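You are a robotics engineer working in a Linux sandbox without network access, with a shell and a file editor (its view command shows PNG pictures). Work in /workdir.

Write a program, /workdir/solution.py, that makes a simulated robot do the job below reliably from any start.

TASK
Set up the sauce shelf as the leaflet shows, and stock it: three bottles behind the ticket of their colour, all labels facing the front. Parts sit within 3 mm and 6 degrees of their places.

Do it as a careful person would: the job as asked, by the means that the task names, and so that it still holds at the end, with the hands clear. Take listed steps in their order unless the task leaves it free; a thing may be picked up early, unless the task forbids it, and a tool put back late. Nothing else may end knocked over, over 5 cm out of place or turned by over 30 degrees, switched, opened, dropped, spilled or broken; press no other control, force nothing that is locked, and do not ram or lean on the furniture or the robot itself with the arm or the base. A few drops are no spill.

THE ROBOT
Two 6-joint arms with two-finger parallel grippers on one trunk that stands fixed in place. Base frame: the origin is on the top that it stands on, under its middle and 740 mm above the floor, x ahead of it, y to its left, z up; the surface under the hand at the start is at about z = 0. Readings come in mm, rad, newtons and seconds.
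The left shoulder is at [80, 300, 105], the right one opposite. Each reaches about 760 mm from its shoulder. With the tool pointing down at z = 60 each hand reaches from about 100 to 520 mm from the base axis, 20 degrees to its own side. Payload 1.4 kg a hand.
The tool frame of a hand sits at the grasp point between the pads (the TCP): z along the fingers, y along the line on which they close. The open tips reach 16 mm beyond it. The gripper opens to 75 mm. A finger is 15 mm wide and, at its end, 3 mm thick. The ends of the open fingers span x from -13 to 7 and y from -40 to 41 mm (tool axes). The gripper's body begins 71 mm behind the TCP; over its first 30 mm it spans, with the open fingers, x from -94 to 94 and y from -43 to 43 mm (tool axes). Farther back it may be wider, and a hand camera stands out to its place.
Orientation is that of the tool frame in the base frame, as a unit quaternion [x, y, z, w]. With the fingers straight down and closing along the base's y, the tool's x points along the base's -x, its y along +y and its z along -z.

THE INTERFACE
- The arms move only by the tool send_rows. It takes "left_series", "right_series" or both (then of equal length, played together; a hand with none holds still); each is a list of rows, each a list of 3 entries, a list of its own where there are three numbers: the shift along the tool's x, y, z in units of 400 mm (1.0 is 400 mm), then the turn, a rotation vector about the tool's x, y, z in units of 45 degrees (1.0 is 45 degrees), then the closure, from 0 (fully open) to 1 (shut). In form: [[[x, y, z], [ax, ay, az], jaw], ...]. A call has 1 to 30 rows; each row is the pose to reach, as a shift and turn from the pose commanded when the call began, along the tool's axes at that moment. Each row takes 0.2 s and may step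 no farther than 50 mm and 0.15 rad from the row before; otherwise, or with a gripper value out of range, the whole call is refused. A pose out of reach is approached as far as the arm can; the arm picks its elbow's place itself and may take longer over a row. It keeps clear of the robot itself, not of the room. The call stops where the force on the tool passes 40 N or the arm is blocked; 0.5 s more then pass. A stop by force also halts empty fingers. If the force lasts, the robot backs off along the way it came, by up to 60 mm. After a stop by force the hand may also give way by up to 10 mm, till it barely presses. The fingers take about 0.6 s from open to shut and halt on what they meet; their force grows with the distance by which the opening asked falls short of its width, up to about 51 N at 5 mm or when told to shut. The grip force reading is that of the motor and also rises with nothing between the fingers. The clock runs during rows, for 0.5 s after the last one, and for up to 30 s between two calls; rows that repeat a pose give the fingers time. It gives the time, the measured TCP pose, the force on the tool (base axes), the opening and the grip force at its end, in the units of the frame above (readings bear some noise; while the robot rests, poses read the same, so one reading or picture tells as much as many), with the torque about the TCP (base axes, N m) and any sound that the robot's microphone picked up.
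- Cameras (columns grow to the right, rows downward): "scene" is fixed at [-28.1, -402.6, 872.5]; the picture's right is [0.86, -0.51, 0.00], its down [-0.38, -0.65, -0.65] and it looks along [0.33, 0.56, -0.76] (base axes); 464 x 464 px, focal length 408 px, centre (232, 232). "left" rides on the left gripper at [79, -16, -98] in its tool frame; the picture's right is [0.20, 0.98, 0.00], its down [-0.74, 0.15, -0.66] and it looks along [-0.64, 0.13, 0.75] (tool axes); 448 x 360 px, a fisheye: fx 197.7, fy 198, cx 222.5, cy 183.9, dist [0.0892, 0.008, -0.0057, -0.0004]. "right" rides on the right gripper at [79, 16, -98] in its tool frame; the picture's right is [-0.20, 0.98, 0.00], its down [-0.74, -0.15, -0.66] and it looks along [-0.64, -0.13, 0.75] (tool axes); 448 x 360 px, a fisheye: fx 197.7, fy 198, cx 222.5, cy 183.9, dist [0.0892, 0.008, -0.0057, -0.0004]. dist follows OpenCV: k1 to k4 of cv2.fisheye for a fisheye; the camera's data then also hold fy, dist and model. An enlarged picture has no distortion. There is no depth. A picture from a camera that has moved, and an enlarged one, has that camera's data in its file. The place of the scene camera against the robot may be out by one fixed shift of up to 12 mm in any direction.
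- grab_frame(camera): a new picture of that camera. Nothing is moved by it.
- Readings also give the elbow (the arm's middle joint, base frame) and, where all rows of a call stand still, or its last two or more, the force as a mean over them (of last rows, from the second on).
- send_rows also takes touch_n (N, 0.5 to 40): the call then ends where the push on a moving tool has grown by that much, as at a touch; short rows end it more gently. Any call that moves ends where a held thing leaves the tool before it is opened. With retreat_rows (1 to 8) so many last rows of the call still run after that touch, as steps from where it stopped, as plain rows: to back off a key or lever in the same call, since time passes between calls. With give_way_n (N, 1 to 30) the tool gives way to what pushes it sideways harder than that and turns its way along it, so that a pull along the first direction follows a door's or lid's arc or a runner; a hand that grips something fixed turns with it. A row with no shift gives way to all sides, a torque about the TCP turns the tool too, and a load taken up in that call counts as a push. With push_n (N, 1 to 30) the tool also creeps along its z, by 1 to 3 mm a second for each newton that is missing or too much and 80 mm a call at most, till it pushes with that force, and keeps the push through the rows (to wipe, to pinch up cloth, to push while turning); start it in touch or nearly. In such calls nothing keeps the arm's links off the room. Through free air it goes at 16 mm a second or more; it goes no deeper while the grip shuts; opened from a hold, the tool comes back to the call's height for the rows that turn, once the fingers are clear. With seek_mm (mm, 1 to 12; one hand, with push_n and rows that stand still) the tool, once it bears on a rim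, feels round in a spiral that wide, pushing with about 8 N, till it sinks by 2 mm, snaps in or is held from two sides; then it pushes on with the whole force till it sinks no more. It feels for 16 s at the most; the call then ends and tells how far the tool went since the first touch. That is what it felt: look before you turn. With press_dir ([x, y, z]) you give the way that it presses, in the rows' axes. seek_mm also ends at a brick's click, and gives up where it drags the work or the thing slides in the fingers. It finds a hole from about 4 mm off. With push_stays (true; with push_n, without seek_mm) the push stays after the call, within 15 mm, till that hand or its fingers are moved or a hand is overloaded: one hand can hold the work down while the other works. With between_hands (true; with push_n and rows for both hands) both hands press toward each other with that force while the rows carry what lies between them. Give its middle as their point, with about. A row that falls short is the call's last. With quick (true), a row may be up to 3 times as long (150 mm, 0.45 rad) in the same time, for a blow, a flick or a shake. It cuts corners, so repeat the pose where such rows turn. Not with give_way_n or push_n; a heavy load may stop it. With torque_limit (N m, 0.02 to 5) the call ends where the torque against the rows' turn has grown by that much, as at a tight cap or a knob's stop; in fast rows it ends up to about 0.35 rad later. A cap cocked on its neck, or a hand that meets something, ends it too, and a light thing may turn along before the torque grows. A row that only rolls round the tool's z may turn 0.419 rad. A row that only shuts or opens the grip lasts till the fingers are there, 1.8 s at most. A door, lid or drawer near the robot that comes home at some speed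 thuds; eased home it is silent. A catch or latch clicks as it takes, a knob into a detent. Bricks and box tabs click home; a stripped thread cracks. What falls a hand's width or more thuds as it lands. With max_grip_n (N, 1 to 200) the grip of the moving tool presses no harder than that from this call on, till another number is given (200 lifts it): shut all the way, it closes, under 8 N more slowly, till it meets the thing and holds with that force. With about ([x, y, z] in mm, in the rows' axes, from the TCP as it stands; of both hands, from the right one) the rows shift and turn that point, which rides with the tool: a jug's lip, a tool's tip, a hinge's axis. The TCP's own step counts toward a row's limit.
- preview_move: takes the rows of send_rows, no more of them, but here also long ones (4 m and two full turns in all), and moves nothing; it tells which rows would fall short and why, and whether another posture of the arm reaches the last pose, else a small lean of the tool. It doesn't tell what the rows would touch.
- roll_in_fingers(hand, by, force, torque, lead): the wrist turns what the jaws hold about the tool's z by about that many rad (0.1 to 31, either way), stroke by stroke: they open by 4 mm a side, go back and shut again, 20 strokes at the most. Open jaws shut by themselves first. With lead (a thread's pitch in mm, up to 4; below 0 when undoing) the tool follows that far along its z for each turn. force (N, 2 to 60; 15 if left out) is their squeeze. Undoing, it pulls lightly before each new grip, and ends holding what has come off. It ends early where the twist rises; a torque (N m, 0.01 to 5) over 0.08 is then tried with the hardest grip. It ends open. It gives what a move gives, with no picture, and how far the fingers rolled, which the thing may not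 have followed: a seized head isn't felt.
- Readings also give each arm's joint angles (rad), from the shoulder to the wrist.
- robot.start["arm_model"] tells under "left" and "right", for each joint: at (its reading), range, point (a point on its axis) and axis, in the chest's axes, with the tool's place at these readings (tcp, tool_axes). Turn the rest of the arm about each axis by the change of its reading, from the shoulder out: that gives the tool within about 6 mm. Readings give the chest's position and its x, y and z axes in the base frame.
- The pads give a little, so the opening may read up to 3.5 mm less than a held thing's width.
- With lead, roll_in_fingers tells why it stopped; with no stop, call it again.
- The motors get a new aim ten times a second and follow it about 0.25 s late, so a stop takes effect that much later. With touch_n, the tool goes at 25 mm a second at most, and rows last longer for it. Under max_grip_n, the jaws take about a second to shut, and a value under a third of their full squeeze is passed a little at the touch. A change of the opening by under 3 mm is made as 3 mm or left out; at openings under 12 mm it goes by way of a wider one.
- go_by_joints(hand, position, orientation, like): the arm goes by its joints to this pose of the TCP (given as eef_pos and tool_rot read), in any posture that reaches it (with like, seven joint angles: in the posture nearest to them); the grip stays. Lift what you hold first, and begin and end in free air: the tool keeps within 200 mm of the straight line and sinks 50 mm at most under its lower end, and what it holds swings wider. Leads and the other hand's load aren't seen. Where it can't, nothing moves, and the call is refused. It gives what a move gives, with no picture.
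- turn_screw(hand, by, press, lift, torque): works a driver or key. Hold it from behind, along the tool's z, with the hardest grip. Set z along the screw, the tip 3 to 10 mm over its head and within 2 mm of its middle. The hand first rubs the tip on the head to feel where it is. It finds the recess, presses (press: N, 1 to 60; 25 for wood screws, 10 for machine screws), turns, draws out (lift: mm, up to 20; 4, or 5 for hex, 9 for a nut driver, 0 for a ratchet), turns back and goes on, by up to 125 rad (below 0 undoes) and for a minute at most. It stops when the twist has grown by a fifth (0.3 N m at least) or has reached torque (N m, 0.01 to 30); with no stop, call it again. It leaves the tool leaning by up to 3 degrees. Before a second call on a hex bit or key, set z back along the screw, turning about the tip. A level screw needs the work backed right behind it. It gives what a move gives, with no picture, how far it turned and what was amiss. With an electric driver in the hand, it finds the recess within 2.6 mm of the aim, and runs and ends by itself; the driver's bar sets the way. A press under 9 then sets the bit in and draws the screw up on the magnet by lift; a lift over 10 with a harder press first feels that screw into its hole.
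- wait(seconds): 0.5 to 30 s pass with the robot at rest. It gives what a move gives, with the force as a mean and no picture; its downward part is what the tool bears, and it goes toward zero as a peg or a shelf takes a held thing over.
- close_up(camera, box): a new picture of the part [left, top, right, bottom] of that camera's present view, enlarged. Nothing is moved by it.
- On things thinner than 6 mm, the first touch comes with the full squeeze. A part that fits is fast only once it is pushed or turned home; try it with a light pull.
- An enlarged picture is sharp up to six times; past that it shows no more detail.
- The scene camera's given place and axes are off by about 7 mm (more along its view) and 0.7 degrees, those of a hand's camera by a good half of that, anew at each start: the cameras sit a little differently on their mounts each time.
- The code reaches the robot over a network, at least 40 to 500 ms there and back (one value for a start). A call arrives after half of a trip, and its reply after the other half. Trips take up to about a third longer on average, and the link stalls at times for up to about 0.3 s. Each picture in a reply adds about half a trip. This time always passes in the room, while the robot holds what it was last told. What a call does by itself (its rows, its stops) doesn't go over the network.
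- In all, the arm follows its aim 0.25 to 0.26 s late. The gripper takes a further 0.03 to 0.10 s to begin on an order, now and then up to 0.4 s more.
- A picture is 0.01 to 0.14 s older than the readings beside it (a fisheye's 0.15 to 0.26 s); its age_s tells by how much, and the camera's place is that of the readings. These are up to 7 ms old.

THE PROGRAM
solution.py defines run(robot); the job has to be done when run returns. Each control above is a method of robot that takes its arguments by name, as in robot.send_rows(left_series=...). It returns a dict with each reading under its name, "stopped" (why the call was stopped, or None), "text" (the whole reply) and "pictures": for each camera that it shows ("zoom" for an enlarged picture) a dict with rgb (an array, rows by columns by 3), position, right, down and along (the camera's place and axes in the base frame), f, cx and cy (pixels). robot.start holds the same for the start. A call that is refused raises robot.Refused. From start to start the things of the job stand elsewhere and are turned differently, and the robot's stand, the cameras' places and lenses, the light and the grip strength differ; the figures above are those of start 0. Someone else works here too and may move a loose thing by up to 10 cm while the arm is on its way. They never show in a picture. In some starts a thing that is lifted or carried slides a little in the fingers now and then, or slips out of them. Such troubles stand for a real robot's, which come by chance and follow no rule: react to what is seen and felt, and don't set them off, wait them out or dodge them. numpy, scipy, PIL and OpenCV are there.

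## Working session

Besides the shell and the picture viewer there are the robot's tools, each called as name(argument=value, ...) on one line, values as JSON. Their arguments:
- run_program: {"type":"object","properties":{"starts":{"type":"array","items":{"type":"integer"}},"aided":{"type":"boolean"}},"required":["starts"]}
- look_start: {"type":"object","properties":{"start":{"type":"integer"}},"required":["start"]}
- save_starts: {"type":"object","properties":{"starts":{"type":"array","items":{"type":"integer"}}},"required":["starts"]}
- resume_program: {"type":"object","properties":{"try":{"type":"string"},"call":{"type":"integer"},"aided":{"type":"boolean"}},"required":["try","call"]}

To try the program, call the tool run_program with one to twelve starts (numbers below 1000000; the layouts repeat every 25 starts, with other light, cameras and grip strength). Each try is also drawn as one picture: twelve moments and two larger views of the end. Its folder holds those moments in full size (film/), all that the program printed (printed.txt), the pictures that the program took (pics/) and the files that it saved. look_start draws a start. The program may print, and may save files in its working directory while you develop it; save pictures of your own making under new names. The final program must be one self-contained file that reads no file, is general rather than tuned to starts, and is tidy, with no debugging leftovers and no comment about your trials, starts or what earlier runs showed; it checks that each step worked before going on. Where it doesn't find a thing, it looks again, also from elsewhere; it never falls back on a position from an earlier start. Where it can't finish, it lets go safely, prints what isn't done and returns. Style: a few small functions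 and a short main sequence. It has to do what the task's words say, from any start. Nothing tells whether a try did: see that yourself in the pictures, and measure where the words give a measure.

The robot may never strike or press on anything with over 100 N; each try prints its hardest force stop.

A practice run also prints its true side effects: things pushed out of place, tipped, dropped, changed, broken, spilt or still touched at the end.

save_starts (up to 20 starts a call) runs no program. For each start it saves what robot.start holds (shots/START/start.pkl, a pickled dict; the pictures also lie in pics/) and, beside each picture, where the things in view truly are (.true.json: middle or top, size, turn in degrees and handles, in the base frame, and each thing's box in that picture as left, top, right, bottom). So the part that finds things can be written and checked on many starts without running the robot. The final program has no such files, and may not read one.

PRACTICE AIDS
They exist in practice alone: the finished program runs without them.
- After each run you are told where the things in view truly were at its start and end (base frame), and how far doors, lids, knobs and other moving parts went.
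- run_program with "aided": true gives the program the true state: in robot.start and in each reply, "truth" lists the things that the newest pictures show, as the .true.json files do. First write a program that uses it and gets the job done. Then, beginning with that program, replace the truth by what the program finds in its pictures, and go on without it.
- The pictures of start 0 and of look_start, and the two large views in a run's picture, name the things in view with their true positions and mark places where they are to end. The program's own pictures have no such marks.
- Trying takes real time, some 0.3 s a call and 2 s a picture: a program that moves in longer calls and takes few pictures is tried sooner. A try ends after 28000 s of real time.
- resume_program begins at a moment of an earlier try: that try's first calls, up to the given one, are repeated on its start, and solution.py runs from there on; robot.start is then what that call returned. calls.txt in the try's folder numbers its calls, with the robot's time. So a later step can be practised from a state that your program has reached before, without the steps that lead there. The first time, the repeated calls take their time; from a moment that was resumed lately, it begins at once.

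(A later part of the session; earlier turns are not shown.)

```bash
cd /workdir; wc -l src/*.py; cat src/handle.py
```

```text
    91 src/belief.py
   208 src/body.py
   158 src/geo.py
   351 src/handle.py
   335 src/job.py
    79 src/label.py
   171 src/motion.py
   278 src/plan.py
   138 src/room.py
   159 src/shapes.py
   264 src/sight.py
   277 src/survey.py
  2509 total
from plan import *

CLOSING = spread((0.5, 2.0, 0.5), (2.0, 0.5, 2.0))
SLIDE = spread((5.0, 0.2, 5.0), (0.3, 4.0, 0.3))
SHOVED = np.diag(spread((6, 6, 0), (0, 0, 2.5)))
UNSEATED = np.diag(spread((0.5, 0.5, 4.0), (2.0, 2.0, 0.2)))
LEANING = np.diag(spread(0, (2.0, 0, 0)))
RUBBING = [(9 * np.sin(a), 2.5 * np.sin(4 * a)) for a in np.linspace(0, 2 * np.pi, 23)]
HOVER = 1.5
BESIDE = sorted(itertools.product((0, 2.5, -2.5, 5, -5), (0, 0.8, -0.8, 1.6, -1.6)), key=lambda p: np.hypot(p[0], 3.3 * p[1]))


class Missing(Setback):
    """A thing, or the block that it sits on, is not seen where it was."""

    def __init__(self, thing):
        while isinstance(thing.parent, Frame):
            thing = thing.parent
        super().__init__(f"the {thing.shape.name} is not where it was")
        self.thing = thing


def standing(mm, degrees):
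    return spread((mm, mm, 0.1), (0.05, 0.05, degrees))


def in_tool_axes(thing, sigma):
    """A doubt about a held thing that is given in the axes of the tool."""
    return adjoint(inv(thing.on_parent)) * sigma


def slack_of(thing):
    """How a thing may have shifted unseen."""
    if isinstance(thing.parent, Arm):
        return Slack(thing.part, in_tool_axes(thing, SLIDE))
    if is_round(thing.shape) or not thing.parent:
        return Slack(thing.part, SHOVED)
    return Slack(thing.part, LEANING if thing.shape is BOARD and thing.done else UNSEATED)


def glance(cell, arm, thing, picture=None):
    """Locates a thing in an enlarged picture; tells whether it was found."""
    picture = picture or cell.zoom(arm.side, corners_of(thing))
    found = cell.locate(picture, thing, slack=slack_of(thing), count=14)
    if found and is_round(thing.shape):
        read_label(cell, picture, thing)
    return found


def view_block(cell, arm, block):
    """Locates a thing with the parts on it in a whole picture."""
    return cell.locate(cell.snap(arm.side), block, cell.parts_on(block), slack=slack_of(block))


def look_at(cell, arm, thing):
    """Looks at a thing aslant from above; tells whether it is there, or None if that can't be seen."""
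    point, across = middle_of(thing), thing.T[:3, 1]

    def liking(Q, rays):
        return abs(rays @ across) - rays[:, 2] + in_sight(cell, point, point - 200 * rays, thing)

    if not look_from(cell, arm, point, 240, liking):
        return None
    if thing.parent:
        view_block(cell, arm, thing.parent.parent or thing.parent)
    return glance(cell, arm, thing)


def moved(before, now, mm, degrees):
    off = untwist(inv(before) @ now)
    return norm(off[:3]) > mm or norm(off[3:]) > rad(degrees)


def holding(arm):
    """Whether the fingers stand as far apart as the grasp asks; on a cap they may rest on the shoulder at first."""
    width = arm.grasp.width
    return max(width - 4.5, 1.2) < arm.gap < width + (6.0 if width > 30 else 2.5)


def go_and_see(cell, thing, hold):
    """Takes the open hand to just outside a thing, and makes sure of where that is."""
    arm, planned = hold.arm, thing.T
    arm.opening = opening_for(thing, hold.grasp, False)
    travel(cell, arm, arm.ik(planned @ hold.outside)[0])
    sure = isinstance(thing.parent, Arm) or thing.parent and view_block(cell, arm, thing.parent)
    if not glance(cell, arm, thing) and not sure:
        if not look_at(cell, arm, thing):
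            raise Missing(thing)
        travel(cell, arm, arm.ik(planned @ hold.outside)[0])
    if moved(planned, thing.T, 14, 12):
        raise Setback(f"the {thing.shape.name} has moved")


def close_on(cell, thing, hold):
    arm, tool = hold.arm, thing.T @ hold.grasp.tool
    glide(cell, arm, thing.T @ hold.outside, tool, mm=10.0)
    settle(cell, arm, tool, within=2.0, tries=2)
    arm.grasp = hold.grasp
    grip(cell, arm, 0)
    if not holding(arm):
        grip(cell, arm, opening_for(thing, hold.grasp, False))
        glide(cell, arm, thing.T @ hold.outside)
        raise Setback(f"the fingers did not close well on the {thing.shape.name}")


def pick_up(cell, thing, hold):
    """Takes hold of a thing; returns where it was."""
    go_and_see(cell, thing, hold)
    close_on(cell, thing, hold)
    arm, start = hold.arm, thing.T
    if not isinstance(thing.parent, Arm):
        thing.home = place_of(thing)
    arm.held = thing
    thing.move_onto(arm)
    # The pads centre the thing between them and lay it flat.
    thing.doubt(in_tool_axes(thing, CLOSING))
    centred = twist(untwist(thing.local @ hold.grasp.tool) * [1, 0, 1, 0, 1, 0]) @ inv(hold.grasp.tool)
    cell.belief.pin(arm, thing, centred, (adjoint(centred) / spread(0.4, 0.5)[:, None])[1::2])
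    return start


def lift_out(cell, arm, start, hold):
    """Draws the load out of its place; if it jams, it is set back."""
    thing = arm.held
    steps = start @ hold.way[::-1] @ inv(thing.on_parent)
    for T in steps[1:-1]:
        glide(cell, arm, T, mm=7.0)
        if T[2, 3] - arm.T[2, 3] > 5:
            nudge(cell, arm, T)
        if T[2, 3] - arm.T[2, 3] > 5:
            glide(cell, arm, steps[0], mm=7.0)
            let_go(cell, hold)
            raise Setback(f"the {thing.shape.name} jams")
    glide(cell, arm, steps[-1])


def tool_for(arm, hold, height, beside=(0, 0)):
    """The tool's pose that has its load so high over its place, leaning as on its way."""
    foot = pose(feet_of(arm.held).mean(0))
    steps = inv(foot) @ hold.way[::-1] @ foot
    lean = np.interp(height, steps[:, 2, 3], np.arcsin(steps[:, 2, 1]))
    return pose_of(hold.place) @ foot @ pose((*beside, height), turn(0, lean)) @ inv(foot) @ inv(arm.held.on_parent)


def feet_off(thing, place):
    """How far the thing's feet are from where they belong, in the axes of the place."""
    return carry(inv(pose_of(place)) @ thing.T, feet_of(thing)) - feet_of(thing)


def look_at_feet(cell, hold, watcher=None):
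    """Locates the load, and beside it what it goes onto, in a picture from its own hand and one from the watching hand."""
    arm, thing, parent, feet = hold.arm, hold.arm.held, hold.place.parent, feet_of(hold.arm.held)
    around = feet.mean(0) + [(x, y, z) for x in (-55, 55) for y in (-35, 35) for z in (0, -15)]
    points = np.vstack([feet, feet + (0, 0, 118 if is_round(thing.shape) else 45), around])
    points = np.vstack([carry(T, points) for T in (thing.T, pose_of(hold.place))])
    views = [(cell.zoom(arm.side, points), slack_of(parent) if parent.parent else None)]
    glance(cell, arm, thing, views[0][0])
    if watcher:
        watcher.doubt(0.3)
        views.insert(0, (cell.zoom(watcher.side, points), None))
        cell.locate(views[0][0], thing, count=14)
    for picture, slack in views:
        if thing.shape is HEADER:
            picture.mask(corners_of(thing), 1.0)
        cell.locate(picture, parent, cell.parts_on(parent), slack, count=12)


def watch(cell, arm, hold, slant):
    """Takes the free arm to where its camera sees the face of the other's load at this slant; tells whether it does."""
    thing, block = hold.arm.held, hold.place.parent.parent or hold.place.parent
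    point, axes = at(thing.T, 3 * UP), thing.T[:3, :2]

    def liking(Q, rays):
        return 4 * abs(rays @ axes) @ (np.sin(slant), np.cos(slant)) + 2 * in_sight(cell, point, point - 200 * rays, thing)

    return look_from(cell, arm, point, 220, liking) and cell.locate(cell.snap(arm.side), block, cell.parts_on(block), arm.slack)


def urge(cell, arm, poses):
    """Shifts the command as these poses go; the soft joints turn what is left of it into a light push."""
    Q = arm.ik(np.array(poses))[0]
    play(cell, arm, arm.command + Q[1:] - Q[0])


def lower(cell, arm, hold, start, end):
    urge(cell, arm, [tool_for(arm, hold, height) for height in np.linspace(start, end, 3 + int(abs(start - end) / 3))])


def sinks_in(cell, arm, hold, depth):
    """Presses a load lightly on its place, and rubs it to and fro if it bears on the rim; tells whether it has entered."""
    lower(cell, arm, hold, feet_off(arm.held, hold.place)[:, 2].max(), depth - 9)
    if feet_off(arm.held, hold.place)[:, 2].max() > depth - 4.5:
        urge(cell, arm, [tool_for(arm, hold, depth, beside) for beside in RUBBING])
    return feet_off(arm.held, hold.place)[:, 2].max() < depth - 4.5


def bottoms_out(cell, arm, hold):
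    """Tells whether the header bears on its place; if it has gone down beside the board, it gives to a light push."""
    lower(cell, arm, hold, -2.0, -12.0)
    below = tool_for(arm, hold, 0)[2, 3] - arm.T[2, 3]
    lower(cell, arm, hold, -12.0, -2.0)
    return below < 6.5


def insert(cell, arm, hold):
    """Lowers a plate into its slots, or the header onto the board; if it bears on the rim, it is tried again."""
    thing, depth, trim, watcher = arm.held, depth_at(arm.held, hold.place), 0.0, None
    hover, top = depth + 2.5, depth + min(14, hold.way[0, 2, 3] - depth + 2)
    clear = [step for step in hold.way if at(step, feet_of(thing).mean(0))[2] > feet_of(thing)[0, 2] + depth]
    glide(cell, arm, *pose_of(hold.place) @ np.array(clear) @ inv(thing.on_parent), mm=10.0)
    for attempt, beside in enumerate(BESIDE[:1] * 4 + BESIDE):
        if attempt % 4 == 2 * (thing.shape is not HEADER):
            arm.doubt(0.7)
            for slant in (rad(60), 0):
                watcher = cell.other(arm) if watch(cell, cell.other(arm), hold, slant) else None
                look_at_feet(cell, hold, watcher)
        for again in range(3):
            trim = swoop(cell, arm, tool_for(arm, hold, top, beside), tool_for(arm, hold, hover, beside), trim)
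            if not again and (attempt < 5 or attempt % 4 == 0):
                look_at_feet(cell, hold, watcher)
            if (abs(feet_off(thing, hold.place) - (*beside, hover)) < (1.2, 0.6, 2.2)).all():
                break
        if sinks_in(cell, arm, hold, depth):
            lower(cell, arm, hold, depth - 9, -2.0)
            borne = thing.shape is not HEADER or bottoms_out(cell, arm, hold)
            look_at_feet(cell, hold, watcher)
            if borne and (abs(feet_off(thing, hold.place)) < (4, 3, 0.45 * depth)).all():
                return park(cell, cell.other(arm))
            glide(cell, arm, *(tool_for(arm, hold, height) for height in (depth - 7, hover + 4)), mm=7.0)
    raise Setback(f"the {thing.shape.name} did not go in")


def enter_lane(cell, arm, hold):
    """Takes a bottle down past the rims of its lane; if it lands on one, it is raised and aimed farther back."""
    thing = arm.held
    for back in (0, 1.5, 3):
        over, low = pose_of(hold.place) @ pose((0, back, 0)) @ hold.way[1:3] @ inv(thing.on_parent)
        glide(cell, arm, over, mm=10.0)
        settle(cell, arm, over, carry(thing.on_parent, feet_of(thing)), within=1.5)
        glide(cell, arm, over @ twist(0.6 * untwist(inv(over) @ low)), mm=8.0)
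        if feet_off(thing, hold.place)[:, 2].mean() < 35.5:
            return glide(cell, arm, *pose_of(hold.place) @ hold.way[2:-1] @ inv(thing.on_parent), mm=10.0)
        look_at_feet(cell, hold)
    raise Setback(f"the {thing.shape.name} did not get into its lane")


def run_up(cell, arm, hold):
    """A step of the tool from which a swoop takes a bottle nearly straight down, so that it spares its neighbours."""
    tool, axis = tool_for(arm, hold, 0), carry(arm.held.on_parent, [0 * UP, 84 * UP])
    q, backs = arm.ik(tool)[0], cell.rng.choice((-1, 1), (4000, 6)) * cell.rng.uniform(1, 2.5, (4000, 6)) * (DRAG + 0.004)
    moves = (carry(arm.fk(q + backs), axis) - carry(tool, axis)) @ pose_of(hold.place)[:3, :3]
    back = backs[norm((moves - 5 * UP) * (0.5, 1.0, 0.4)).max(1).argmin()]
    return inv(tool) @ arm.fk(q + back + np.sign(back) * DRAG)


def aim(cell, arm, hold, look):
    """Brings a bottle in its lane to just over its place; the first swoops end higher and only serve to learn."""
    trim, back = 0.0, run_up(cell, arm, hold)
    for x, y, z in [(0, hold.way[-2, 1, 3], 4), (0, 0, 4)][not look:] + [(0, 0, HOVER)] * 3:
        tool = tool_for(arm, hold, z, (x, y))
        trim = swoop(cell, arm, tool @ back, tool, trim)
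        if z == HOVER and (abs(feet_off(arm.held, hold.place).mean(0) - (x, y, z)) < (0.8, 0.8, 2)).all():
            return
        if z > HOVER and look:
            look_at_feet(cell, hold)


def stand(cell, arm, hold):
    """Lowers a bottle into its lane, or until it stands on the bench."""
    thing = arm.held
    if hold.place.parent:
        enter_lane(cell, arm, hold)
        aim(cell, arm, hold, look=True)
    else:
        glide(cell, arm, tool_for(arm, hold, 14), mm=10.0)
        lower(cell, arm, hold, min(feet_off(thing, hold.place)[:, 2].mean(), 15), -7.0)
    if feet_off(thing, hold.place)[:, 2].mean() > 9:
        raise Setback(f"the {thing.shape.name} did not come down")


def bring_over(cell, hold):
    """Carries the load to where its way into a place starts, and looks at it there."""
    arm, thing, parent = hold.arm, hold.arm.held, hold.place.parent
    planned, before = pose_of(hold.place), thing.on_parent
    travel(cell, arm, arm.ik(planned @ hold.way[0] @ inv(before))[0])
    if parent and not view_block(cell, arm, parent):
        block = parent.parent or parent
        if view_block(cell, arm, block) is False and not thing.setbacks and not cell.locate(cell.snap("scene"), block):
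            raise Missing(block)
    glance(cell, arm, thing)
    if not holding(arm) or moved(before, thing.on_parent, 14, 10) or moved(planned, pose_of(hold.place), 14, 6):
        raise Setback(f"the {thing.shape.name} or its place has shifted")


def open_and_leave(cell, thing, hold):
    arm = hold.arm
    outside = arm.T @ inv(hold.grasp.tool) @ hold.outside
    arm.held = None
    if not (is_round(thing.shape) and hold.place.parent):
        play(cell, arm, [arm.read])
    grip(cell, arm, opening_for(thing, hold.grasp, True))
    glide(cell, arm, outside, mm=10.0)


def let_go(cell, hold):
    """Leaves the load in its place and looks at how it sits."""
    arm, thing, place = hold.arm, hold.arm.held, hold.place
    if is_round(thing.shape):
        local = inv(place.parent.T) @ thing.T if place.parent else thing.T
        thing.put(place.parent, flat(*local[:2, 3], yaw_of(local), place.local[2, 3]), standing(1.5, 1.5))
        thing.gauged = False
    else:
        thing.put(*place, spread((0.5, 0.5, 0.3), (2.0, 0.2, 0.3)))
    open_and_leave(cell, thing, hold)
    if place.parent:
        cell.locate(cell.snap(arm.side), place.parent)
    thing.checked = glance(cell, arm, thing) and kind(thing) not in ("board", "header")


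def put_down(cell, hold):
    """Sets the load in its place."""
    bring_over(cell, hold)
    (stand if is_round(hold.arm.held.shape) else insert)(cell, hold.arm, hold)
    let_go(cell, hold)


def shift(cell, bottle, place):
    """Lifts a bottle just clear of the deck, and moves it by as much as it was measured to be off its place."""
    step = inv(bottle.on_parent) @ place.local
    hold = easy_hold(cell, bottle, np.array([pose(9 * UP), step, np.eye(4)]), 0.1 * bottle.shifts)
    park(cell, cell.other(hold.arm))
    pick_up(cell, bottle, hold)
    hold = hold._replace(place=Place(place.parent, bottle.home.local @ step))
    with contextlib.suppress(Setback):
        aim(cell, hold.arm, hold, look=False)
    let_go(cell, hold)


def move(cell, thing, legs):
    """Carries out the first of the legs; if it ends in the air, the other hand takes the thing over."""
    pick, put = legs[0]
    park(cell, cell.other(pick.arm))
    if not pick.arm.held:
        lift_out(cell, pick.arm, pick_up(cell, thing, pick), pick)
    if len(legs) > 1 and kind(thing) not in ("bottle", "ticket"):
        bring_over(cell, put)
        pick_up(cell, thing, legs[1].pick)
        open_and_leave(cell, thing, put)
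        park(cell, put.arm)
    else:
        put_down(cell, put)
```

```bash
cd /workdir; cat src/job.py
```

```text
from handle import *

Goal = namedtuple("Goal", "name places")


def on_deck(cell, name, x, y, *yaws):
    return Goal(name, [Place(cell.deck, flat(x, y, rad(yaw), DECK_TOP)) for yaw in yaws])


def steps_of(cell):
    """The leaflet's steps; the goals within a step may be reached in any order."""
    yield [on_deck(cell, "divider", x, DIVIDER_Y, -90, 90) for x in DIVIDER_X]
    yield [on_deck(cell, "board", 0, BOARD_Y, 0, 180)]
    yield [Goal("header", [Place(board, flat(0, 0, np.pi * (board.local[0, 0] < 0), BOARD_TOP - POCKET))
                           for board in cell.named("board")])]
    yield [on_deck(cell, "fence", 0, FENCE_Y, 0, 180)]
    yield [on_deck(cell, colour + " ticket", x, TICKET_Y, 0) for colour, x in LANES.items()]
    for y in ROWS_Y:
        yield [on_deck(cell, colour + " bottle", x, y, 0) for colour, x in LANES.items()]


def fills(thing, goal, mm=20.0, degrees=180.0):
    return thing.shape.name == goal.name and any(
        thing.parent is place.parent and not moved(place.local, thing.on_parent, mm, degrees) for place in goal.places)


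def sits_well(thing, goal):
    """Whether a thing fills a goal; one that has been set there again and again may sit less exactly."""
    leeway = max(1, thing.placings, 2 * thing.done, 2.5 * is_round(thing.shape))
    return thing.checked and fills(thing, goal, leeway * 2.8, leeway * 5.0)


def unfilled(cell, goals):
    return [goal for goal in goals if not any(sits_well(thing, goal) for thing in cell.things)]


def loads_of(cell):
    return [arm.held for arm in cell.arms.values() if arm.held]


def candidates(cell, goal):
    """The things that could fill a goal: one in a hand, else one nearly there, else one that is on its way."""
    things = cell.named(goal.name)
    if loads_of(cell):
        return [t for t in things if t in loads_of(cell)]
    spare = [t for t in things if not t.done and (t.parent is not cell.deck or kind(t) != "divider")]
    return [t for t in things if fills(t, goal)] or [t for t in spare if t.relays or t.parent is cell.deck] or spare


def find_label(cell, bottle):
    """Looks at a bottle from one side after another until its label has been read."""
    point = middle_of(bottle)
    for angle in rad([0, 70, -70, 130, -130, 180]):
        arm, side = nearest_arm(cell, point - [0, 80, 0]), turn(2, angle)[:, 0]

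        def liking(Q, rays):
            return rays @ side - 3 * abs(rays[:, 2] + 0.6) + 2 * in_sight(cell, point, point - 200 * rays, bottle)

        if not bottle.labelled and look_from(cell, arm, point, 200, liking):
            glance(cell, arm, bottle)


def pushes_on(cell, arm, board):
    """Yields ways to turn the rack by a near corner: their ease, the rack's pose afterwards and the path of the tool."""
    rack, pivot = cell.rack, pose((0, 205, 0))
    for side in (-1, 1):
        swing = rack.T @ pivot @ pose(R=turn(2, -side * rad(np.linspace(-5, 10.5, 7)))) @ inv(pivot)
        with supposed_at(rack, swing[-1]):
            ease, room = ease_of_taking(cell, arm, board), Room(cell, arm, 0, skip=[rack])
        for roll in rad(np.arange(0, 360, 30)):
            tools = swing @ pose((109 * side, -113, 20), turn(1, side * rad(45)) @ turn(2, roll) @ DOWN) @ pose(-16 * UP)
            yield ease * min(*reach_ease(arm, tools, False), *ramp(room(arm.ik(tools)[0]), 0, 12)), swing[-1], tools


def turn_rack(cell, board):
    """Turns the rack a little with the fingertips, once, if the board in it can hardly be taken as it stands."""
    rack, arm = cell.rack, nearest_arm(cell, middle_of(board))
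    if rack.placings or ease_of_taking(cell, arm, board) > 0.45:
        return
    ease, after, tools = max(pushes_on(cell, arm, board), key=lambda push: push[0])
    if ease:
        arm.opening = 0.0
        travel(cell, arm, arm.ik(tools[0])[0])
        with contextlib.suppress(Setback):
            for T in [*tools[1:], tools[-1]]:
                urge(cell, arm, [arm.T, *straight(arm.T, T)])
        rack.put(None, after, on_bench(10, 4))
        rack.placings += 1
        glide(cell, arm, tools[2])
        find_again(cell, rack)


def choose(cell, goals, luck):
    """The thing to move next and its legs. A load that can't go on goes back."""
    options = []
    if goals[0].name.endswith("bottle") and not loads_of(cell):
        search_bottles(cell, [])
    for goal in goals:
        for thing in candidates(cell, goal):
            if is_round(thing.shape) and not isinstance(thing.parent, Arm):
                find_label(cell, thing)
            if thing.shape is BOARD and thing.parent is cell.rack:
                turn_rack(cell, thing)
            options.append((thing, plan(cell, thing, goal.places, thing.relays < 3, luck)))
    if not any(legs for _, legs in options):
        options = [(thing, plan(cell, thing, [thing.home], False)) for thing in loads_of(cell)]
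    options = [(thing, legs) for thing, legs in options if legs]
    if not options:
        for thing in loads_of(cell):  # Its slide may have been misjudged, so that is measured anew.
            thing.put(thing.parent, inv(thing.parent.grasp.tool), in_tool_axes(thing, SLIDE))
        raise Setback(f"no way was found to bring the {goals[0].name} to its place")
    return max(options, key=lambda option: worth(option[1]) + option[0].relays)


def find_dropped(cell, arm, thing):
    """Looks for a thing that has left the fingers or its place."""
    arm.held = None
    if is_round(thing.shape):
        x, y, _ = at(inv(cell.deck.T), thing.T[:3, 3])
        thing.put(cell.deck, flat(x, y, 0, DECK_TOP), standing(10, 1))
        thing.labelled = thing.gauged = False
        if max(abs(x), abs(y)) > 110 or not look_at(cell, arm, thing):
            thing.put(None, flat(*thing.T[:2, 3], 0), on_bench(20, 1))
            find_again(cell, thing)
        return
    thing.put(*thing.home, SEATED)
    if not look_at(cell, arm, thing):
        cell.remove(thing)


def back_off(cell, arm):
    """Takes a hand up and out of whatever it has met."""
    if not arm.held:
        grip(cell, arm, np.clip(arm.gap + 12, arm.opening, 75))
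    if room_of(cell, arm)(arm.q[None])[0] < 6:
        heights = [h for h in (45, 30, 15) if arm.ik(raised(arm.T, h))[1] > 0]
        glide(cell, arm, raised(arm.T, max(heights, default=5)), mm=8.0)


def recover(cell, trouble):
    """Gets the arms clear after a setback, and finds out where things are now."""
    print("Setback:", trouble)
    for arm in sorted(cell.arms.values(), key=lambda arm: arm.held is not None):
        with contextlib.suppress(Setback):
            back_off(cell, arm)
            if arm.held and not holding(arm):
                find_dropped(cell, arm, arm.held)
            if not arm.held or isinstance(trouble, Missing):
                park(cell, arm)
    if isinstance(trouble, Missing):
        with contextlib.suppress(Setback):
            find_again(cell, trouble.thing)


def persist(cell, action, tries):
    """Does something; after a setback it gets clear and tries again. The action is told how often it has failed."""
    for setbacks in range(tries):
        try:
            return action(setbacks)
        except Setback as trouble:
            recover(cell, trouble)
            if setbacks == tries - 1:
                raise


def check(cell, thing):
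    """Looks again at a thing that has been set down, but is not known to sit well."""
    arm, verdicts = nearest_arm(cell, middle_of(thing)), []
    while len(verdicts) < 3 and not any(verdicts):
        verdicts.append(look_at(cell, arm, thing))
    thing.checked = True
    if not any(verdicts) and verdicts.count(False) > 1:
        find_dropped(cell, arm, thing)


def advance(cell, goals, setbacks):
    """Moves one thing to its goal, or toward it."""
    for thing in [t for t in cell.things for goal in unfilled(cell, goals) if fills(t, goal) and not loads_of(cell)]:
        check(cell, thing)
    if unfilled(cell, goals):
        thing, legs = choose(cell, unfilled(cell, goals), min(0.2 * setbacks, 0.6))
        try:
            move(cell, thing, legs)
        except Setback:
            thing.setbacks += thing in loads_of(cell)
            raise
        thing.setbacks = 0
        thing.relays += len(legs) > 1 or legs[0].put.place is thing.home
        thing.placings += any(fills(thing, goal) for goal in goals)
    else:
        true_up(cell)


def cameras_on_shelf(cell):
    """Yields the names of cameras that see the shelf: the fixed one, then the hands' from three sides."""
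    for arm in cell.arms.values():
        park(cell, arm)
    yield "scene"
    point = at(cell.deck.T, (0, DIVIDER_Y, 120))
    for ahead in np.array([(0.6, 0.4, -0.7), (0, 0.8, -0.6), (-0.6, 0.4, -0.7)]) @ cell.deck.T[:3, :3].T:
        arm = nearest_arm(cell, point - 120 * ahead)
        if look_from(cell, arm, point, 240, lambda Q, rays: 6 * rays @ ahead):
            yield arm.side


def views_of(cell, things):
    """Yields enlarged pictures of things on the deck, in which the deck has been located by its low parts."""
    low = [part for part in cell.parts_on(cell.deck) if kind(part) not in ("board", "header")]
    for name in cameras_on_shelf(cell):
        cell.locate(cell.snap(name), cell.deck, low, slack=slack_of(cell.deck))
        picture = cell.zoom(name, np.vstack([corners_of(thing) for thing in (cell.deck, *things)]))
        if cell.locate(picture, cell.deck, low):
            yield picture


def gauge(cell, bottles):
    """Measures where bottles stand on the deck and how they are turned, as the median of several views."""
    spots, yaws, best = {b: [] for b in bottles}, {b: [] for b in bottles}, {b: b.on_parent for b in bottles}
    for picture in views_of(cell, bottles):
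        for bottle in bottles:
            bottle.put(cell.deck, best[bottle], standing(2.5, 3.0))
            if cell.locate(picture, bottle, count=14):
                spots[bottle].append(bottle.on_parent[:2, 3])
                if read_label(cell, picture, bottle):
                    yaws[bottle].append(yaw_of(bottle.on_parent))
                best[bottle] = flat(*np.median(spots[bottle], 0), np.median(yaws[bottle] or yaw_of(best[bottle])), DECK_TOP)
            bottle.put(cell.deck, best[bottle], standing(0.6, 1.0))
    for bottle in bottles:
        bottle.gauged = True


def true_up(cell):
    """Measures the bottles in the lanes, and shifts those that are off; those in front first."""
    goals = [goal for goals in steps_of(cell) for goal in goals][::-1]
    stock = [(bottle, goal) for goal in goals for bottle in cell.named("bottle") if fills(bottle, goal)]
    if not all(bottle.gauged for bottle, _ in stock):
        gauge(cell, [bottle for bottle, _ in stock])
    for bottle, goal in stock:
        if bottle.shifts < 4 and not fills(bottle, goal, 1.8 + 0.15 * bottle.shifts + 0.5 * bottle.done, 3.8):
            bottle.shifts, bottle.gauged = bottle.shifts + 1, False
            try:
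                shift(cell, bottle, goal.places[0])
            except Setback as trouble:
                recover(cell, trouble)


def set_up(cell):
    """Takes the leaflet's steps in their order, each until it is seen to be done."""
    for goals in steps_of(cell):
        for _ in range(10 * len(goals)):
            persist(cell, lambda setbacks: advance(cell, goals, setbacks), 7)
        if unfilled(cell, goals):
            raise Setback(f"the {unfilled(cell, goals)[0].name} does not stay in its place")
        for thing in [t for t in cell.things for goal in goals if fills(t, goal) and not t.done]:
            thing.done = True
            if not is_round(thing.shape):
                thing.put(thing.parent, thing.local, SEATED * (1, 1, 1, thing.shape is BOARD, 1, 1))


def leans(cell, board, header):
    """Looks at the board from the side, till both deck and header are seen; tells whether it leans in its slots."""
    point, axes = at(cell.deck.T, (0, BOARD_Y, 135)), cell.deck.T[:3, :3]
    for arm in 2 * sorted(cell.arms.values(), key=lambda arm: norm(point - BASE[arm.side])):
        if look_from(cell, arm, point, 300, lambda Q, rays: abs(rays @ axes) @ (3, -3, 0)):
            view_block(cell, arm, cell.deck)
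            picture = cell.zoom(arm.side, np.vstack([corners_of(cell.deck), corners_of(header)]))
            if cell.locate(picture, cell.deck, count=30):
                board.doubt(LEANING)
                if cell.locate(picture, board, [header]) and cell.locate(picture, header):
                    break
    return abs(at(inv(cell.deck.T), middle_of(header))[1] - BOARD_Y) > 1.8


def straighten(cell, setbacks):
    """Sets the board upright by its header, if it has come to lean."""
    (board,), (header,) = cell.named("board"), cell.named("header")
    for _ in range(3):
        if not leans(cell, board, header):
            return
        hold = easy_hold(cell, header, np.array([np.eye(4)] * 2), 1 - 0.6 ** setbacks)
        park(cell, cell.other(hold.arm))
        go_and_see(cell, header, hold)
        close_on(cell, header, hold)
        lean = at(inv(cell.deck.T), hold.arm.T[:3, 3])[1] - BOARD_Y
        settle(cell, hold.arm, pose(-lean * cell.deck.T[:3, 1]) @ hold.arm.T, [(0, 0, 0)])
        board.put(cell.deck, board.local, SEATED)
        open_and_leave(cell, header, hold)


def review(cell):
    """Looks over the shelf's parts once more."""
    parts = [part for part in cell.things if part.parent is cell.deck and not is_round(part.shape)]
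    for picture in views_of(cell, cell.parts_on(cell.deck)):
        for part in parts:
            cell.locate(picture, part, cell.parts_on(part), slack_of(part), count=14)


def lay_down(cell, arm):
    """Puts a load back; failing that, lowers it as far as there is room and lets go."""
    with contextlib.suppress(Setback):
        for leg in plan(cell, arm.held, [arm.held.home], False):
            put_down(cell, leg.put)
    if arm.held:
        Q, margin = arm.ik(np.array([raised(arm.T, height) for height in range(0, -300, -5)]))
        follow(cell, arm, Q[:max(1, np.argmin((margin > 0) & (room_of(cell, arm)(Q) > -3)))], 8.0)
        cell.remove(arm.held)
        arm.held = None
        grip(cell, arm, arm.gap + 12)
        back_off(cell, arm)


def stand_down(cell):
    """Ends with both hands empty and clear, and tells what is not done."""
    for arm in sorted(cell.arms.values(), key=lambda arm: arm.held is None):
        with contextlib.suppress(Setback):
            if arm.held:
                lay_down(cell, arm)
            park(cell, arm)
    left = [goal.name for goals in steps_of(cell) for goal in unfilled(cell, goals)]
    print("Not in place: " + ", ".join(left) if left else "The shelf is set up and stocked.")


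def run(robot):
    cell = Cell(robot)
    try:
        for arm in cell.arms.values():
            rise(cell, arm)
        persist(cell, lambda setbacks: survey(cell), 3)
        set_up(cell)
        review(cell)
        set_up(cell)
        persist(cell, lambda setbacks: straighten(cell, setbacks), 3)
    except Exception as trouble:
        print("Given up:", trouble)
    stand_down(cell)
```

```bash
cd /workdir; cat src/label.py; cat src/body.py
```

```text
from body import *

LABEL_ANGLES, LABEL_HEIGHTS = np.arange(-180.0, 180), np.arange(12, 76, 0.5)
PAPER_AND_INK = {"green bottle": ((0.1, 0.45, 0.18), (0.7, 0.75, 0.65)),
                 "yellow bottle": ((0.75, 0.6, 0.07), (0.15, 0.12, 0.05)),
                 "black bottle": ((0.12, 0.15, 0.14), (0.75, 0.7, 0.5))}


def label_print(name):
    """The side of a bottle, unrolled: patches of (from, to) degrees, (from, to) height and colour."""
    paper, ink = np.array(PAPER_AND_INK[name])
    letters = [(a - 4, a + 4, 47.5, 55, 0.55) for a in (-43, -34, -24, -13, 2.2, 12.3, 22.5, 33.5, 44)]
    inked = [(-103, 103, 18.2, 69.6, 0), (-103, 103, 66.5, 67.5, 1), (-103, 103, 20.5, 21.5, 1), (-98, -74, 27, 62, 0.08),
             (-33, 33, 59, 62.5, 0.55), (-29, 29, 27.5, 33.5, 0.8), (-33, 33, 23, 25, 0.4), *letters]
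    patches = [(*place, paper + share * (ink - paper)) for *place, share in inked]
    patches += [(-16, 6, 38.5, 43, (0.7, 0.13, 0.08)), (6, 18, 40, 43, (0.7, 0.13, 0.08)),
                (64.5, 99.5, 28.4, 48.8, 0.75), (66.5, 97, 33, 47.3, 0.4)]
    image = np.zeros((len(LABEL_HEIGHTS), len(LABEL_ANGLES), 3)) + (0.28, 0.15, 0.13)
    for a, b, low, high, colour in patches:
        image[np.ix_((LABEL_HEIGHTS >= low) & (LABEL_HEIGHTS < high), (LABEL_ANGLES >= a) & (LABEL_ANGLES < b))] = colour
    return image


def relief(image, weight):
    """Colours without the shading round the bottle."""
    image = np.log(cv2.GaussianBlur(image, (0, 0), 1.2) + 0.12)
    return image - (image * weight[..., None]).sum(0) / (weight.sum(0)[:, None] + 1e-6)


def unrolled(cell, picture, bottle):
    """The bottle's side as the picture shows it: its points, colours and how well each is seen."""
    normals = np.c_[np.sin(rad(LABEL_ANGLES)), -np.cos(rad(LABEL_ANGLES)), 0 * LABEL_ANGLES]
    points = 25 * normals + LABEL_HEIGHTS[:, None, None] * UP
    C = inv(picture.T) @ bottle.T
    eye, uv = inv(C)[:3, 3], picture.project(carry(C, points))
    weight = ramp(((eye - points) * normals).sum(2) / norm(eye - points), 0.15, 0.5) * picture.shows(uv)
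    for other in cell.things:
        if other is not bottle and norm(other.T[:3, 3] - bottle.T[:3, 3]) < 300:
            seen = weight > 0
            weight[seen] *= ~behind(points[seen], eye, inv(bottle.T) @ other.T, other.shape.boxes, 2.0)
    return points, sample(picture.balanced(), uv), weight


def round_about(a, b):
    """Sums of products of two unrolled sides, for each turn of the second."""
    return np.fft.irfft(np.fft.rfft(a, axis=1) * np.conj(np.fft.rfft(b, axis=1)), axis=1)


def match_label(cell, picture, bottle):
    """The label's best fit: its score, its lead over other turns, its turn, its rise and where it is seen."""
    points, colours, weight = unrolled(cell, picture, bottle)
    if weight.sum() < (4500 if bottle.labelled else 1500):
        return 0.0, 0.0, 0.0, 0.0, None
    seen, printed = relief(colours, weight), relief(label_print(bottle.shape.name), np.ones(weight.shape))
    rises, scores = np.arange(-10, 11), []
    for rise in rises:
        wanted = np.roll(printed, rise, 0)
        power = round_about(weight, (wanted ** 2).sum(2)).sum(0)
        scores.append(round_about(seen * weight[..., None], wanted).sum((0, 2)) / np.sqrt(power + 0.002 * weight.sum()))
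    scores = np.array(scores) / np.sqrt((seen ** 2 * weight[..., None]).sum() + 1e-6)
    rise, shift = np.unravel_index(scores.argmax(), scores.shape)
    around = np.roll(scores.max(0), -shift)
    on_label = weight * np.roll(abs(LABEL_ANGLES) < 106, shift)
    middle = (points * on_label[..., None]).sum((0, 1)) / (on_label.sum() + 1e-6)
    return around[0], around[0] - around[20:-20].max(), wrap(rad(shift)), rises[rise] / 2, middle


def read_label(cell, picture, bottle):
    """Learns from a picture which way a bottle's label faces; tells whether it could be read."""
    score, lead, turned, rise, middle = match_label(cell, picture, bottle)
    if score < 0.58 or lead < (0.06 if bottle.labelled else 0.03):
        return False
    if abs(turned) > rad(5) or not bottle.labelled:
        bottle.doubt([0, 0, 0, 0, 0, 3.0])
    C = inv(picture.T) @ bottle.T @ flat(0, 0, turned, rise)
    J = pixel_motion(picture, C, carry(flat(0, 0, -turned), [middle]))[1][0]
    cell.belief.pin(picture.camera, bottle, C, J / (0.6 * norm(J[:, :3]).mean()))
    picture.T, bottle.labelled = picture.camera.T, True
    return True
from sight import *

PLAY = np.array([0.003, 0.003, 0.003, 0.004, 0.004, 0.004])
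JITTER = np.array([0.001, 0.0006, 0.0006, 0.0008, 0.0015, 0.001])
Slack = namedtuple("Slack", "part root")


def finger_balls():
    """Spheres (x, y from the pad's face, z, radius) that fill one finger."""
    rows = []
    for h in (-14, -7, 0, 8, 17, 28, 40, 52, 62):
        r = np.interp(h, (-16, 0, 40, 55), (1.6, 3, 7, 14))
        far = np.interp(h, (-16, 28, 47, 55), (-4, -45, -70, -93))
        rows += [(x, r, -h, r) for x in np.linspace(8 - r, far + r, max(2, round((8 - far) / max(9, 1.7 * r))))]
    return np.array(rows)


FINGER = finger_balls()
PALM = np.array([(x, y, -82, 15) for x in (-80, -55, -29, -3) for y in (-30, -10, 10, 30)])
NECK = np.array([(-44, 0, -h, 31) for h in (112, 140, 168)])
BRACKET = np.array([(89, 18, -111, 19), (62, 11, -122, 14), (36, 6, -127, 13), (8, 2, -127, 14)])
LINKS = ((0, 1, 6, 40), (1, 2, 6, 38), (2, 3, 2, 36), (3, 4, 2, 37))
GROUPS = np.cumsum([len(FINGER)] * 2 + [len(PALM), len(NECK), len(BRACKET)] + [n for _, _, n, _ in LINKS[:-1]])


def balls(side, q, gap):
    """Centres and radii of spheres that fill the arm and its gripper."""
    T, points = chain(side, q)
    finger, mirror = FINGER + [0, gap / 2, 0, 0], np.array([1, -1, 1, 1])
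    hand = np.vstack([finger, finger * mirror, PALM, NECK, BRACKET * mirror if side == "left" else BRACKET])
    centres, radii = [carry(T, hand[:, :3])], [hand[:, 3]]
    for a, b, count, radius in LINKS:
        share = np.arange(1, count + 1)[:, None] / count
        centres.append(points[..., a, None, :] * (1 - share) + points[..., b, None, :] * share)
        radii.append(np.full(count, radius))
    return np.concatenate(centres, -2), np.concatenate(radii)


def camera_pose(data):
    axes = Rotation.from_matrix(np.array([data["right"], data["down"], data["along"]]).T)
    return pose(data["position"], axes.as_matrix())


class Arm:
    """What is known of one arm: its readings and, from the belief, where it truly is."""

    def __init__(self, belief, side, start):
        self.belief, self.side, self.held, self.grasp = belief, side, None, None
        self.offset, self.play = belief.add(rad([0.6, 0.6, 0.7, 2.8, 2.3, 2.3])), belief.add(PLAY)
        self.base, self.slack = belief.add(np.full(3, 3.0)), Slack(self.play, np.diag(3 * PLAY))
        # The readings are about right for the TCP straight ahead, whatever the wrist's errors.
        ahead = ik(side, pose(BASE[side] + [340, 0, 120], DOWN))[0]
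        self.lever = -DOWN @ jacobian(side, ahead)[:3] * [0, 0, 0, 1, 1, 1]
        self.read = joints_of(side, start[side + "_joint angles"])
        self.command, self.opening = self.read, 75.0
        self.take(start)
        mount = inv(fk(side, self.read)) @ camera_pose(start["pictures"][side])
        self.camera = Frame(belief, self, mount, spread(5, 0.45))

    def take(self, reply):
        read = joints_of(self.side, reply[self.side + "_joint angles"])
        moved = abs(read - self.read).max()
        if moved > 0.0015:
            keep = np.exp(-moved / 0.25)
            self.belief.fade(self.play, keep, np.hypot(PLAY * np.sqrt(1 - keep ** 2), JITTER))
            self.belief.fade(self.offset, 1.0, np.full(6, 0.0008 * np.sqrt(moved)))
        self.read, self.gap = read, reply[self.side + "_finger_gap"]

    def doubt(self, share):
        self.belief.fade(self.play, 1.0, share * self.slack.root)

    @property
    def error(self):
        return self.belief.x[self.offset] + self.belief.x[self.play]

    @property
    def q(self):
        return self.read + self.error

    @property
    def shift(self):
        return self.belief.x[self.base] + self.lever @ self.belief.x[self.offset]

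    @property
    def T(self):
        return self.fk(self.q)

    def fk(self, q):
        return pose(self.shift) @ fk(self.side, q)

    def ik(self, T):
        q, margin = ik(self.side, pose(-self.shift) @ T)
        read = q - self.belief.x[self.offset]
        return q, np.minimum(margin + 0.04, np.minimum(read - LOW, HIGH - read).min(-1))

    def balls(self, q, gap):
        centres, radii = balls(self.side, q, gap)
        return centres + self.shift, radii

    def screws(self):
        S = np.zeros((6, len(self.belief.x)))
        S[:, self.offset] = S[:, self.play] = adjoint(self.T) @ jacobian(self.side, self.q)
        S[:3, self.offset] += self.lever
        S[:3, self.base] = np.eye(3)
        return S


SEATED = spread((0.4, 0.4, 0.2), (1.5, 0.1, 0.3))


def on_bench(mm, degrees):
    return spread((mm, mm, 1.5), (0.15, 0.15, degrees))


class Cell:
    """The work cell as far as it is known, and the cameras that tell about it."""

    def __init__(self, robot):
        self.robot, self.belief, self.rng = robot, Belief(), np.random.default_rng(1)
        self.arms = {side: Arm(self.belief, side, robot.start) for side in BASE}
        self.cameras = {side: arm.camera for side, arm in self.arms.items()}
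        self.cameras["scene"] = Frame(self.belief, None, camera_pose(robot.start["pictures"]["scene"]), spread(10, 0.8))
        for camera in self.cameras.values():
            camera.white = np.full(3, 200.0)
        self.lenses = {name: Picture(robot.start["pictures"][name], camera) for name, camera in self.cameras.items()}
        self.things, self.bounds, self.deck = [], {}, None

    def add(self, shape, parent, local, sigma):
        self.things.append(Frame(self.belief, parent, local, sigma, shape))
        return self.things[-1]

    def take(self, reply):
        for arm in self.arms.values():
            arm.take(reply)
        return reply

    def snap(self, name, box=None):
        reply = self.robot.grab_frame(camera=name) if box is None else self.robot.close_up(camera=name, box=box)
        picture = Picture(reply["pictures"][name if box is None else "zoom"], self.cameras[name])
        picture.name, picture.read = name, self.arms[name].read if name in self.arms else None
        for side, arm in self.arms.items():
            picture.mask(BASE[side] + np.array([[0, 0, 20], [0, 0, 110]]), 60.0)
            centres, radii = arm.balls(arm.q, arm.gap)
            for i, group in enumerate(np.split(np.arange(len(radii)), GROUPS)):
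                if i < 4 if side == name else not arm.held:
                    picture.mask(centres[group], radii[group] + (1.5 if side == name else 10))
        return picture

    def zoom(self, name, points):
        """A picture that is enlarged as far as it can be with these points in it."""
        lens = self.lenses[name]
        uv, size = lens.project(carry(inv(lens.camera.T), points)), np.array(lens.rgb.shape[1::-1])
        low, high = np.clip(uv.min(0) - 12, 0, size - 60), np.clip(uv.max(0) + 12, 60, size)
        side = max(*(high - low), 76)
        corner = np.clip((low + high - side) / 2, 0, size - side).astype(int)
        return self.snap(name, [*corner.tolist(), *(corner + int(side)).tolist()] if side < 300 else None)

    def other(self, arm):
        return next(other for other in self.arms.values() if other is not arm)

    def remove(self, thing):
        self.things = [t for t in self.things if t not in self.family(thing)]

    def named(self, *words):
        return [t for t in self.things if any(word in t.shape.name for word in words)]

    def family(self, thing):
        """A thing and all that sits on it."""
        return [thing] + [t for child in self.things if child.parent is thing for t in self.family(child)]

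    def spots_of(self, thing):
        return np.vstack([np.c_[carry(inv(thing.T) @ t.T, t.shape.spots[:, :3]), t.shape.spots[:, 3:]]
                          for t in self.family(thing)])

    def parts_on(self, thing):
        return [t for t in self.family(thing)[1:] if not is_round(t.shape)]

    def match(self, picture, thing, along=(), slack=None):
        """Looks for a thing, along with some that sit on it, near where it is believed to be."""
        C, A = self.belief.between(picture.camera, thing)
        more = A[:, slack.part] @ slack.root if slack else np.zeros((6, 6))
        doubt = root(A @ self.belief.P @ A.T + np.diag(spread(0.5, 0.1) ** 2) + more @ more.T)
        back = inv(thing.T)
        around = {t: back @ t.T for t in self.things}
        S = self.spots_of(thing)
        S, starts = S[picture.shows(picture.project(carry(C, S[:, :3])))], [(C, doubt)]
        if norm(doubt[:3]).max() > 7:
            starts += [(C, doubt / 2)] + [match_colours(picture, S, C, doubt, self.rng) for _ in range(len(S) > 12)]
        matches = [match_edges(picture, [thing, *along], *start, around, self.rng) for start in starts]
        return max(matches, key=lambda match: match.share * match.count ** 0.2)

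    def locate(self, picture, thing, along=(), slack=None, share=0.6, count=20):
        """Refines the belief by a thing's edges in a new picture; tells whether they fit, or None if too few show to say.

        With slack, a part of the belief and a root of a covariance, that part may have shifted unseen."""
        match = self.match(picture, thing, along)
        if slack:
            shifted = self.match(picture, thing, along, slack)
            if shifted.count >= count and shifted.share - match.share > max(0.03, 2.5 / shifted.count):
                match = shifted
        if match.count < count or match.share < share - 0.1 * ramp(match.count, 100, 300):
            return False if match.count > 2.5 * count else None
        if slack:
            surprise = self.belief.surprise(picture.camera, thing, *match[:3])
            self.belief.fade(slack.part, 1.0, slack.root * (1.0 if surprise > 10 else 0.1))
        self.belief.update(picture.camera, thing, match.C, match.H, match.b)
        picture.T = picture.camera.T
        return True
```

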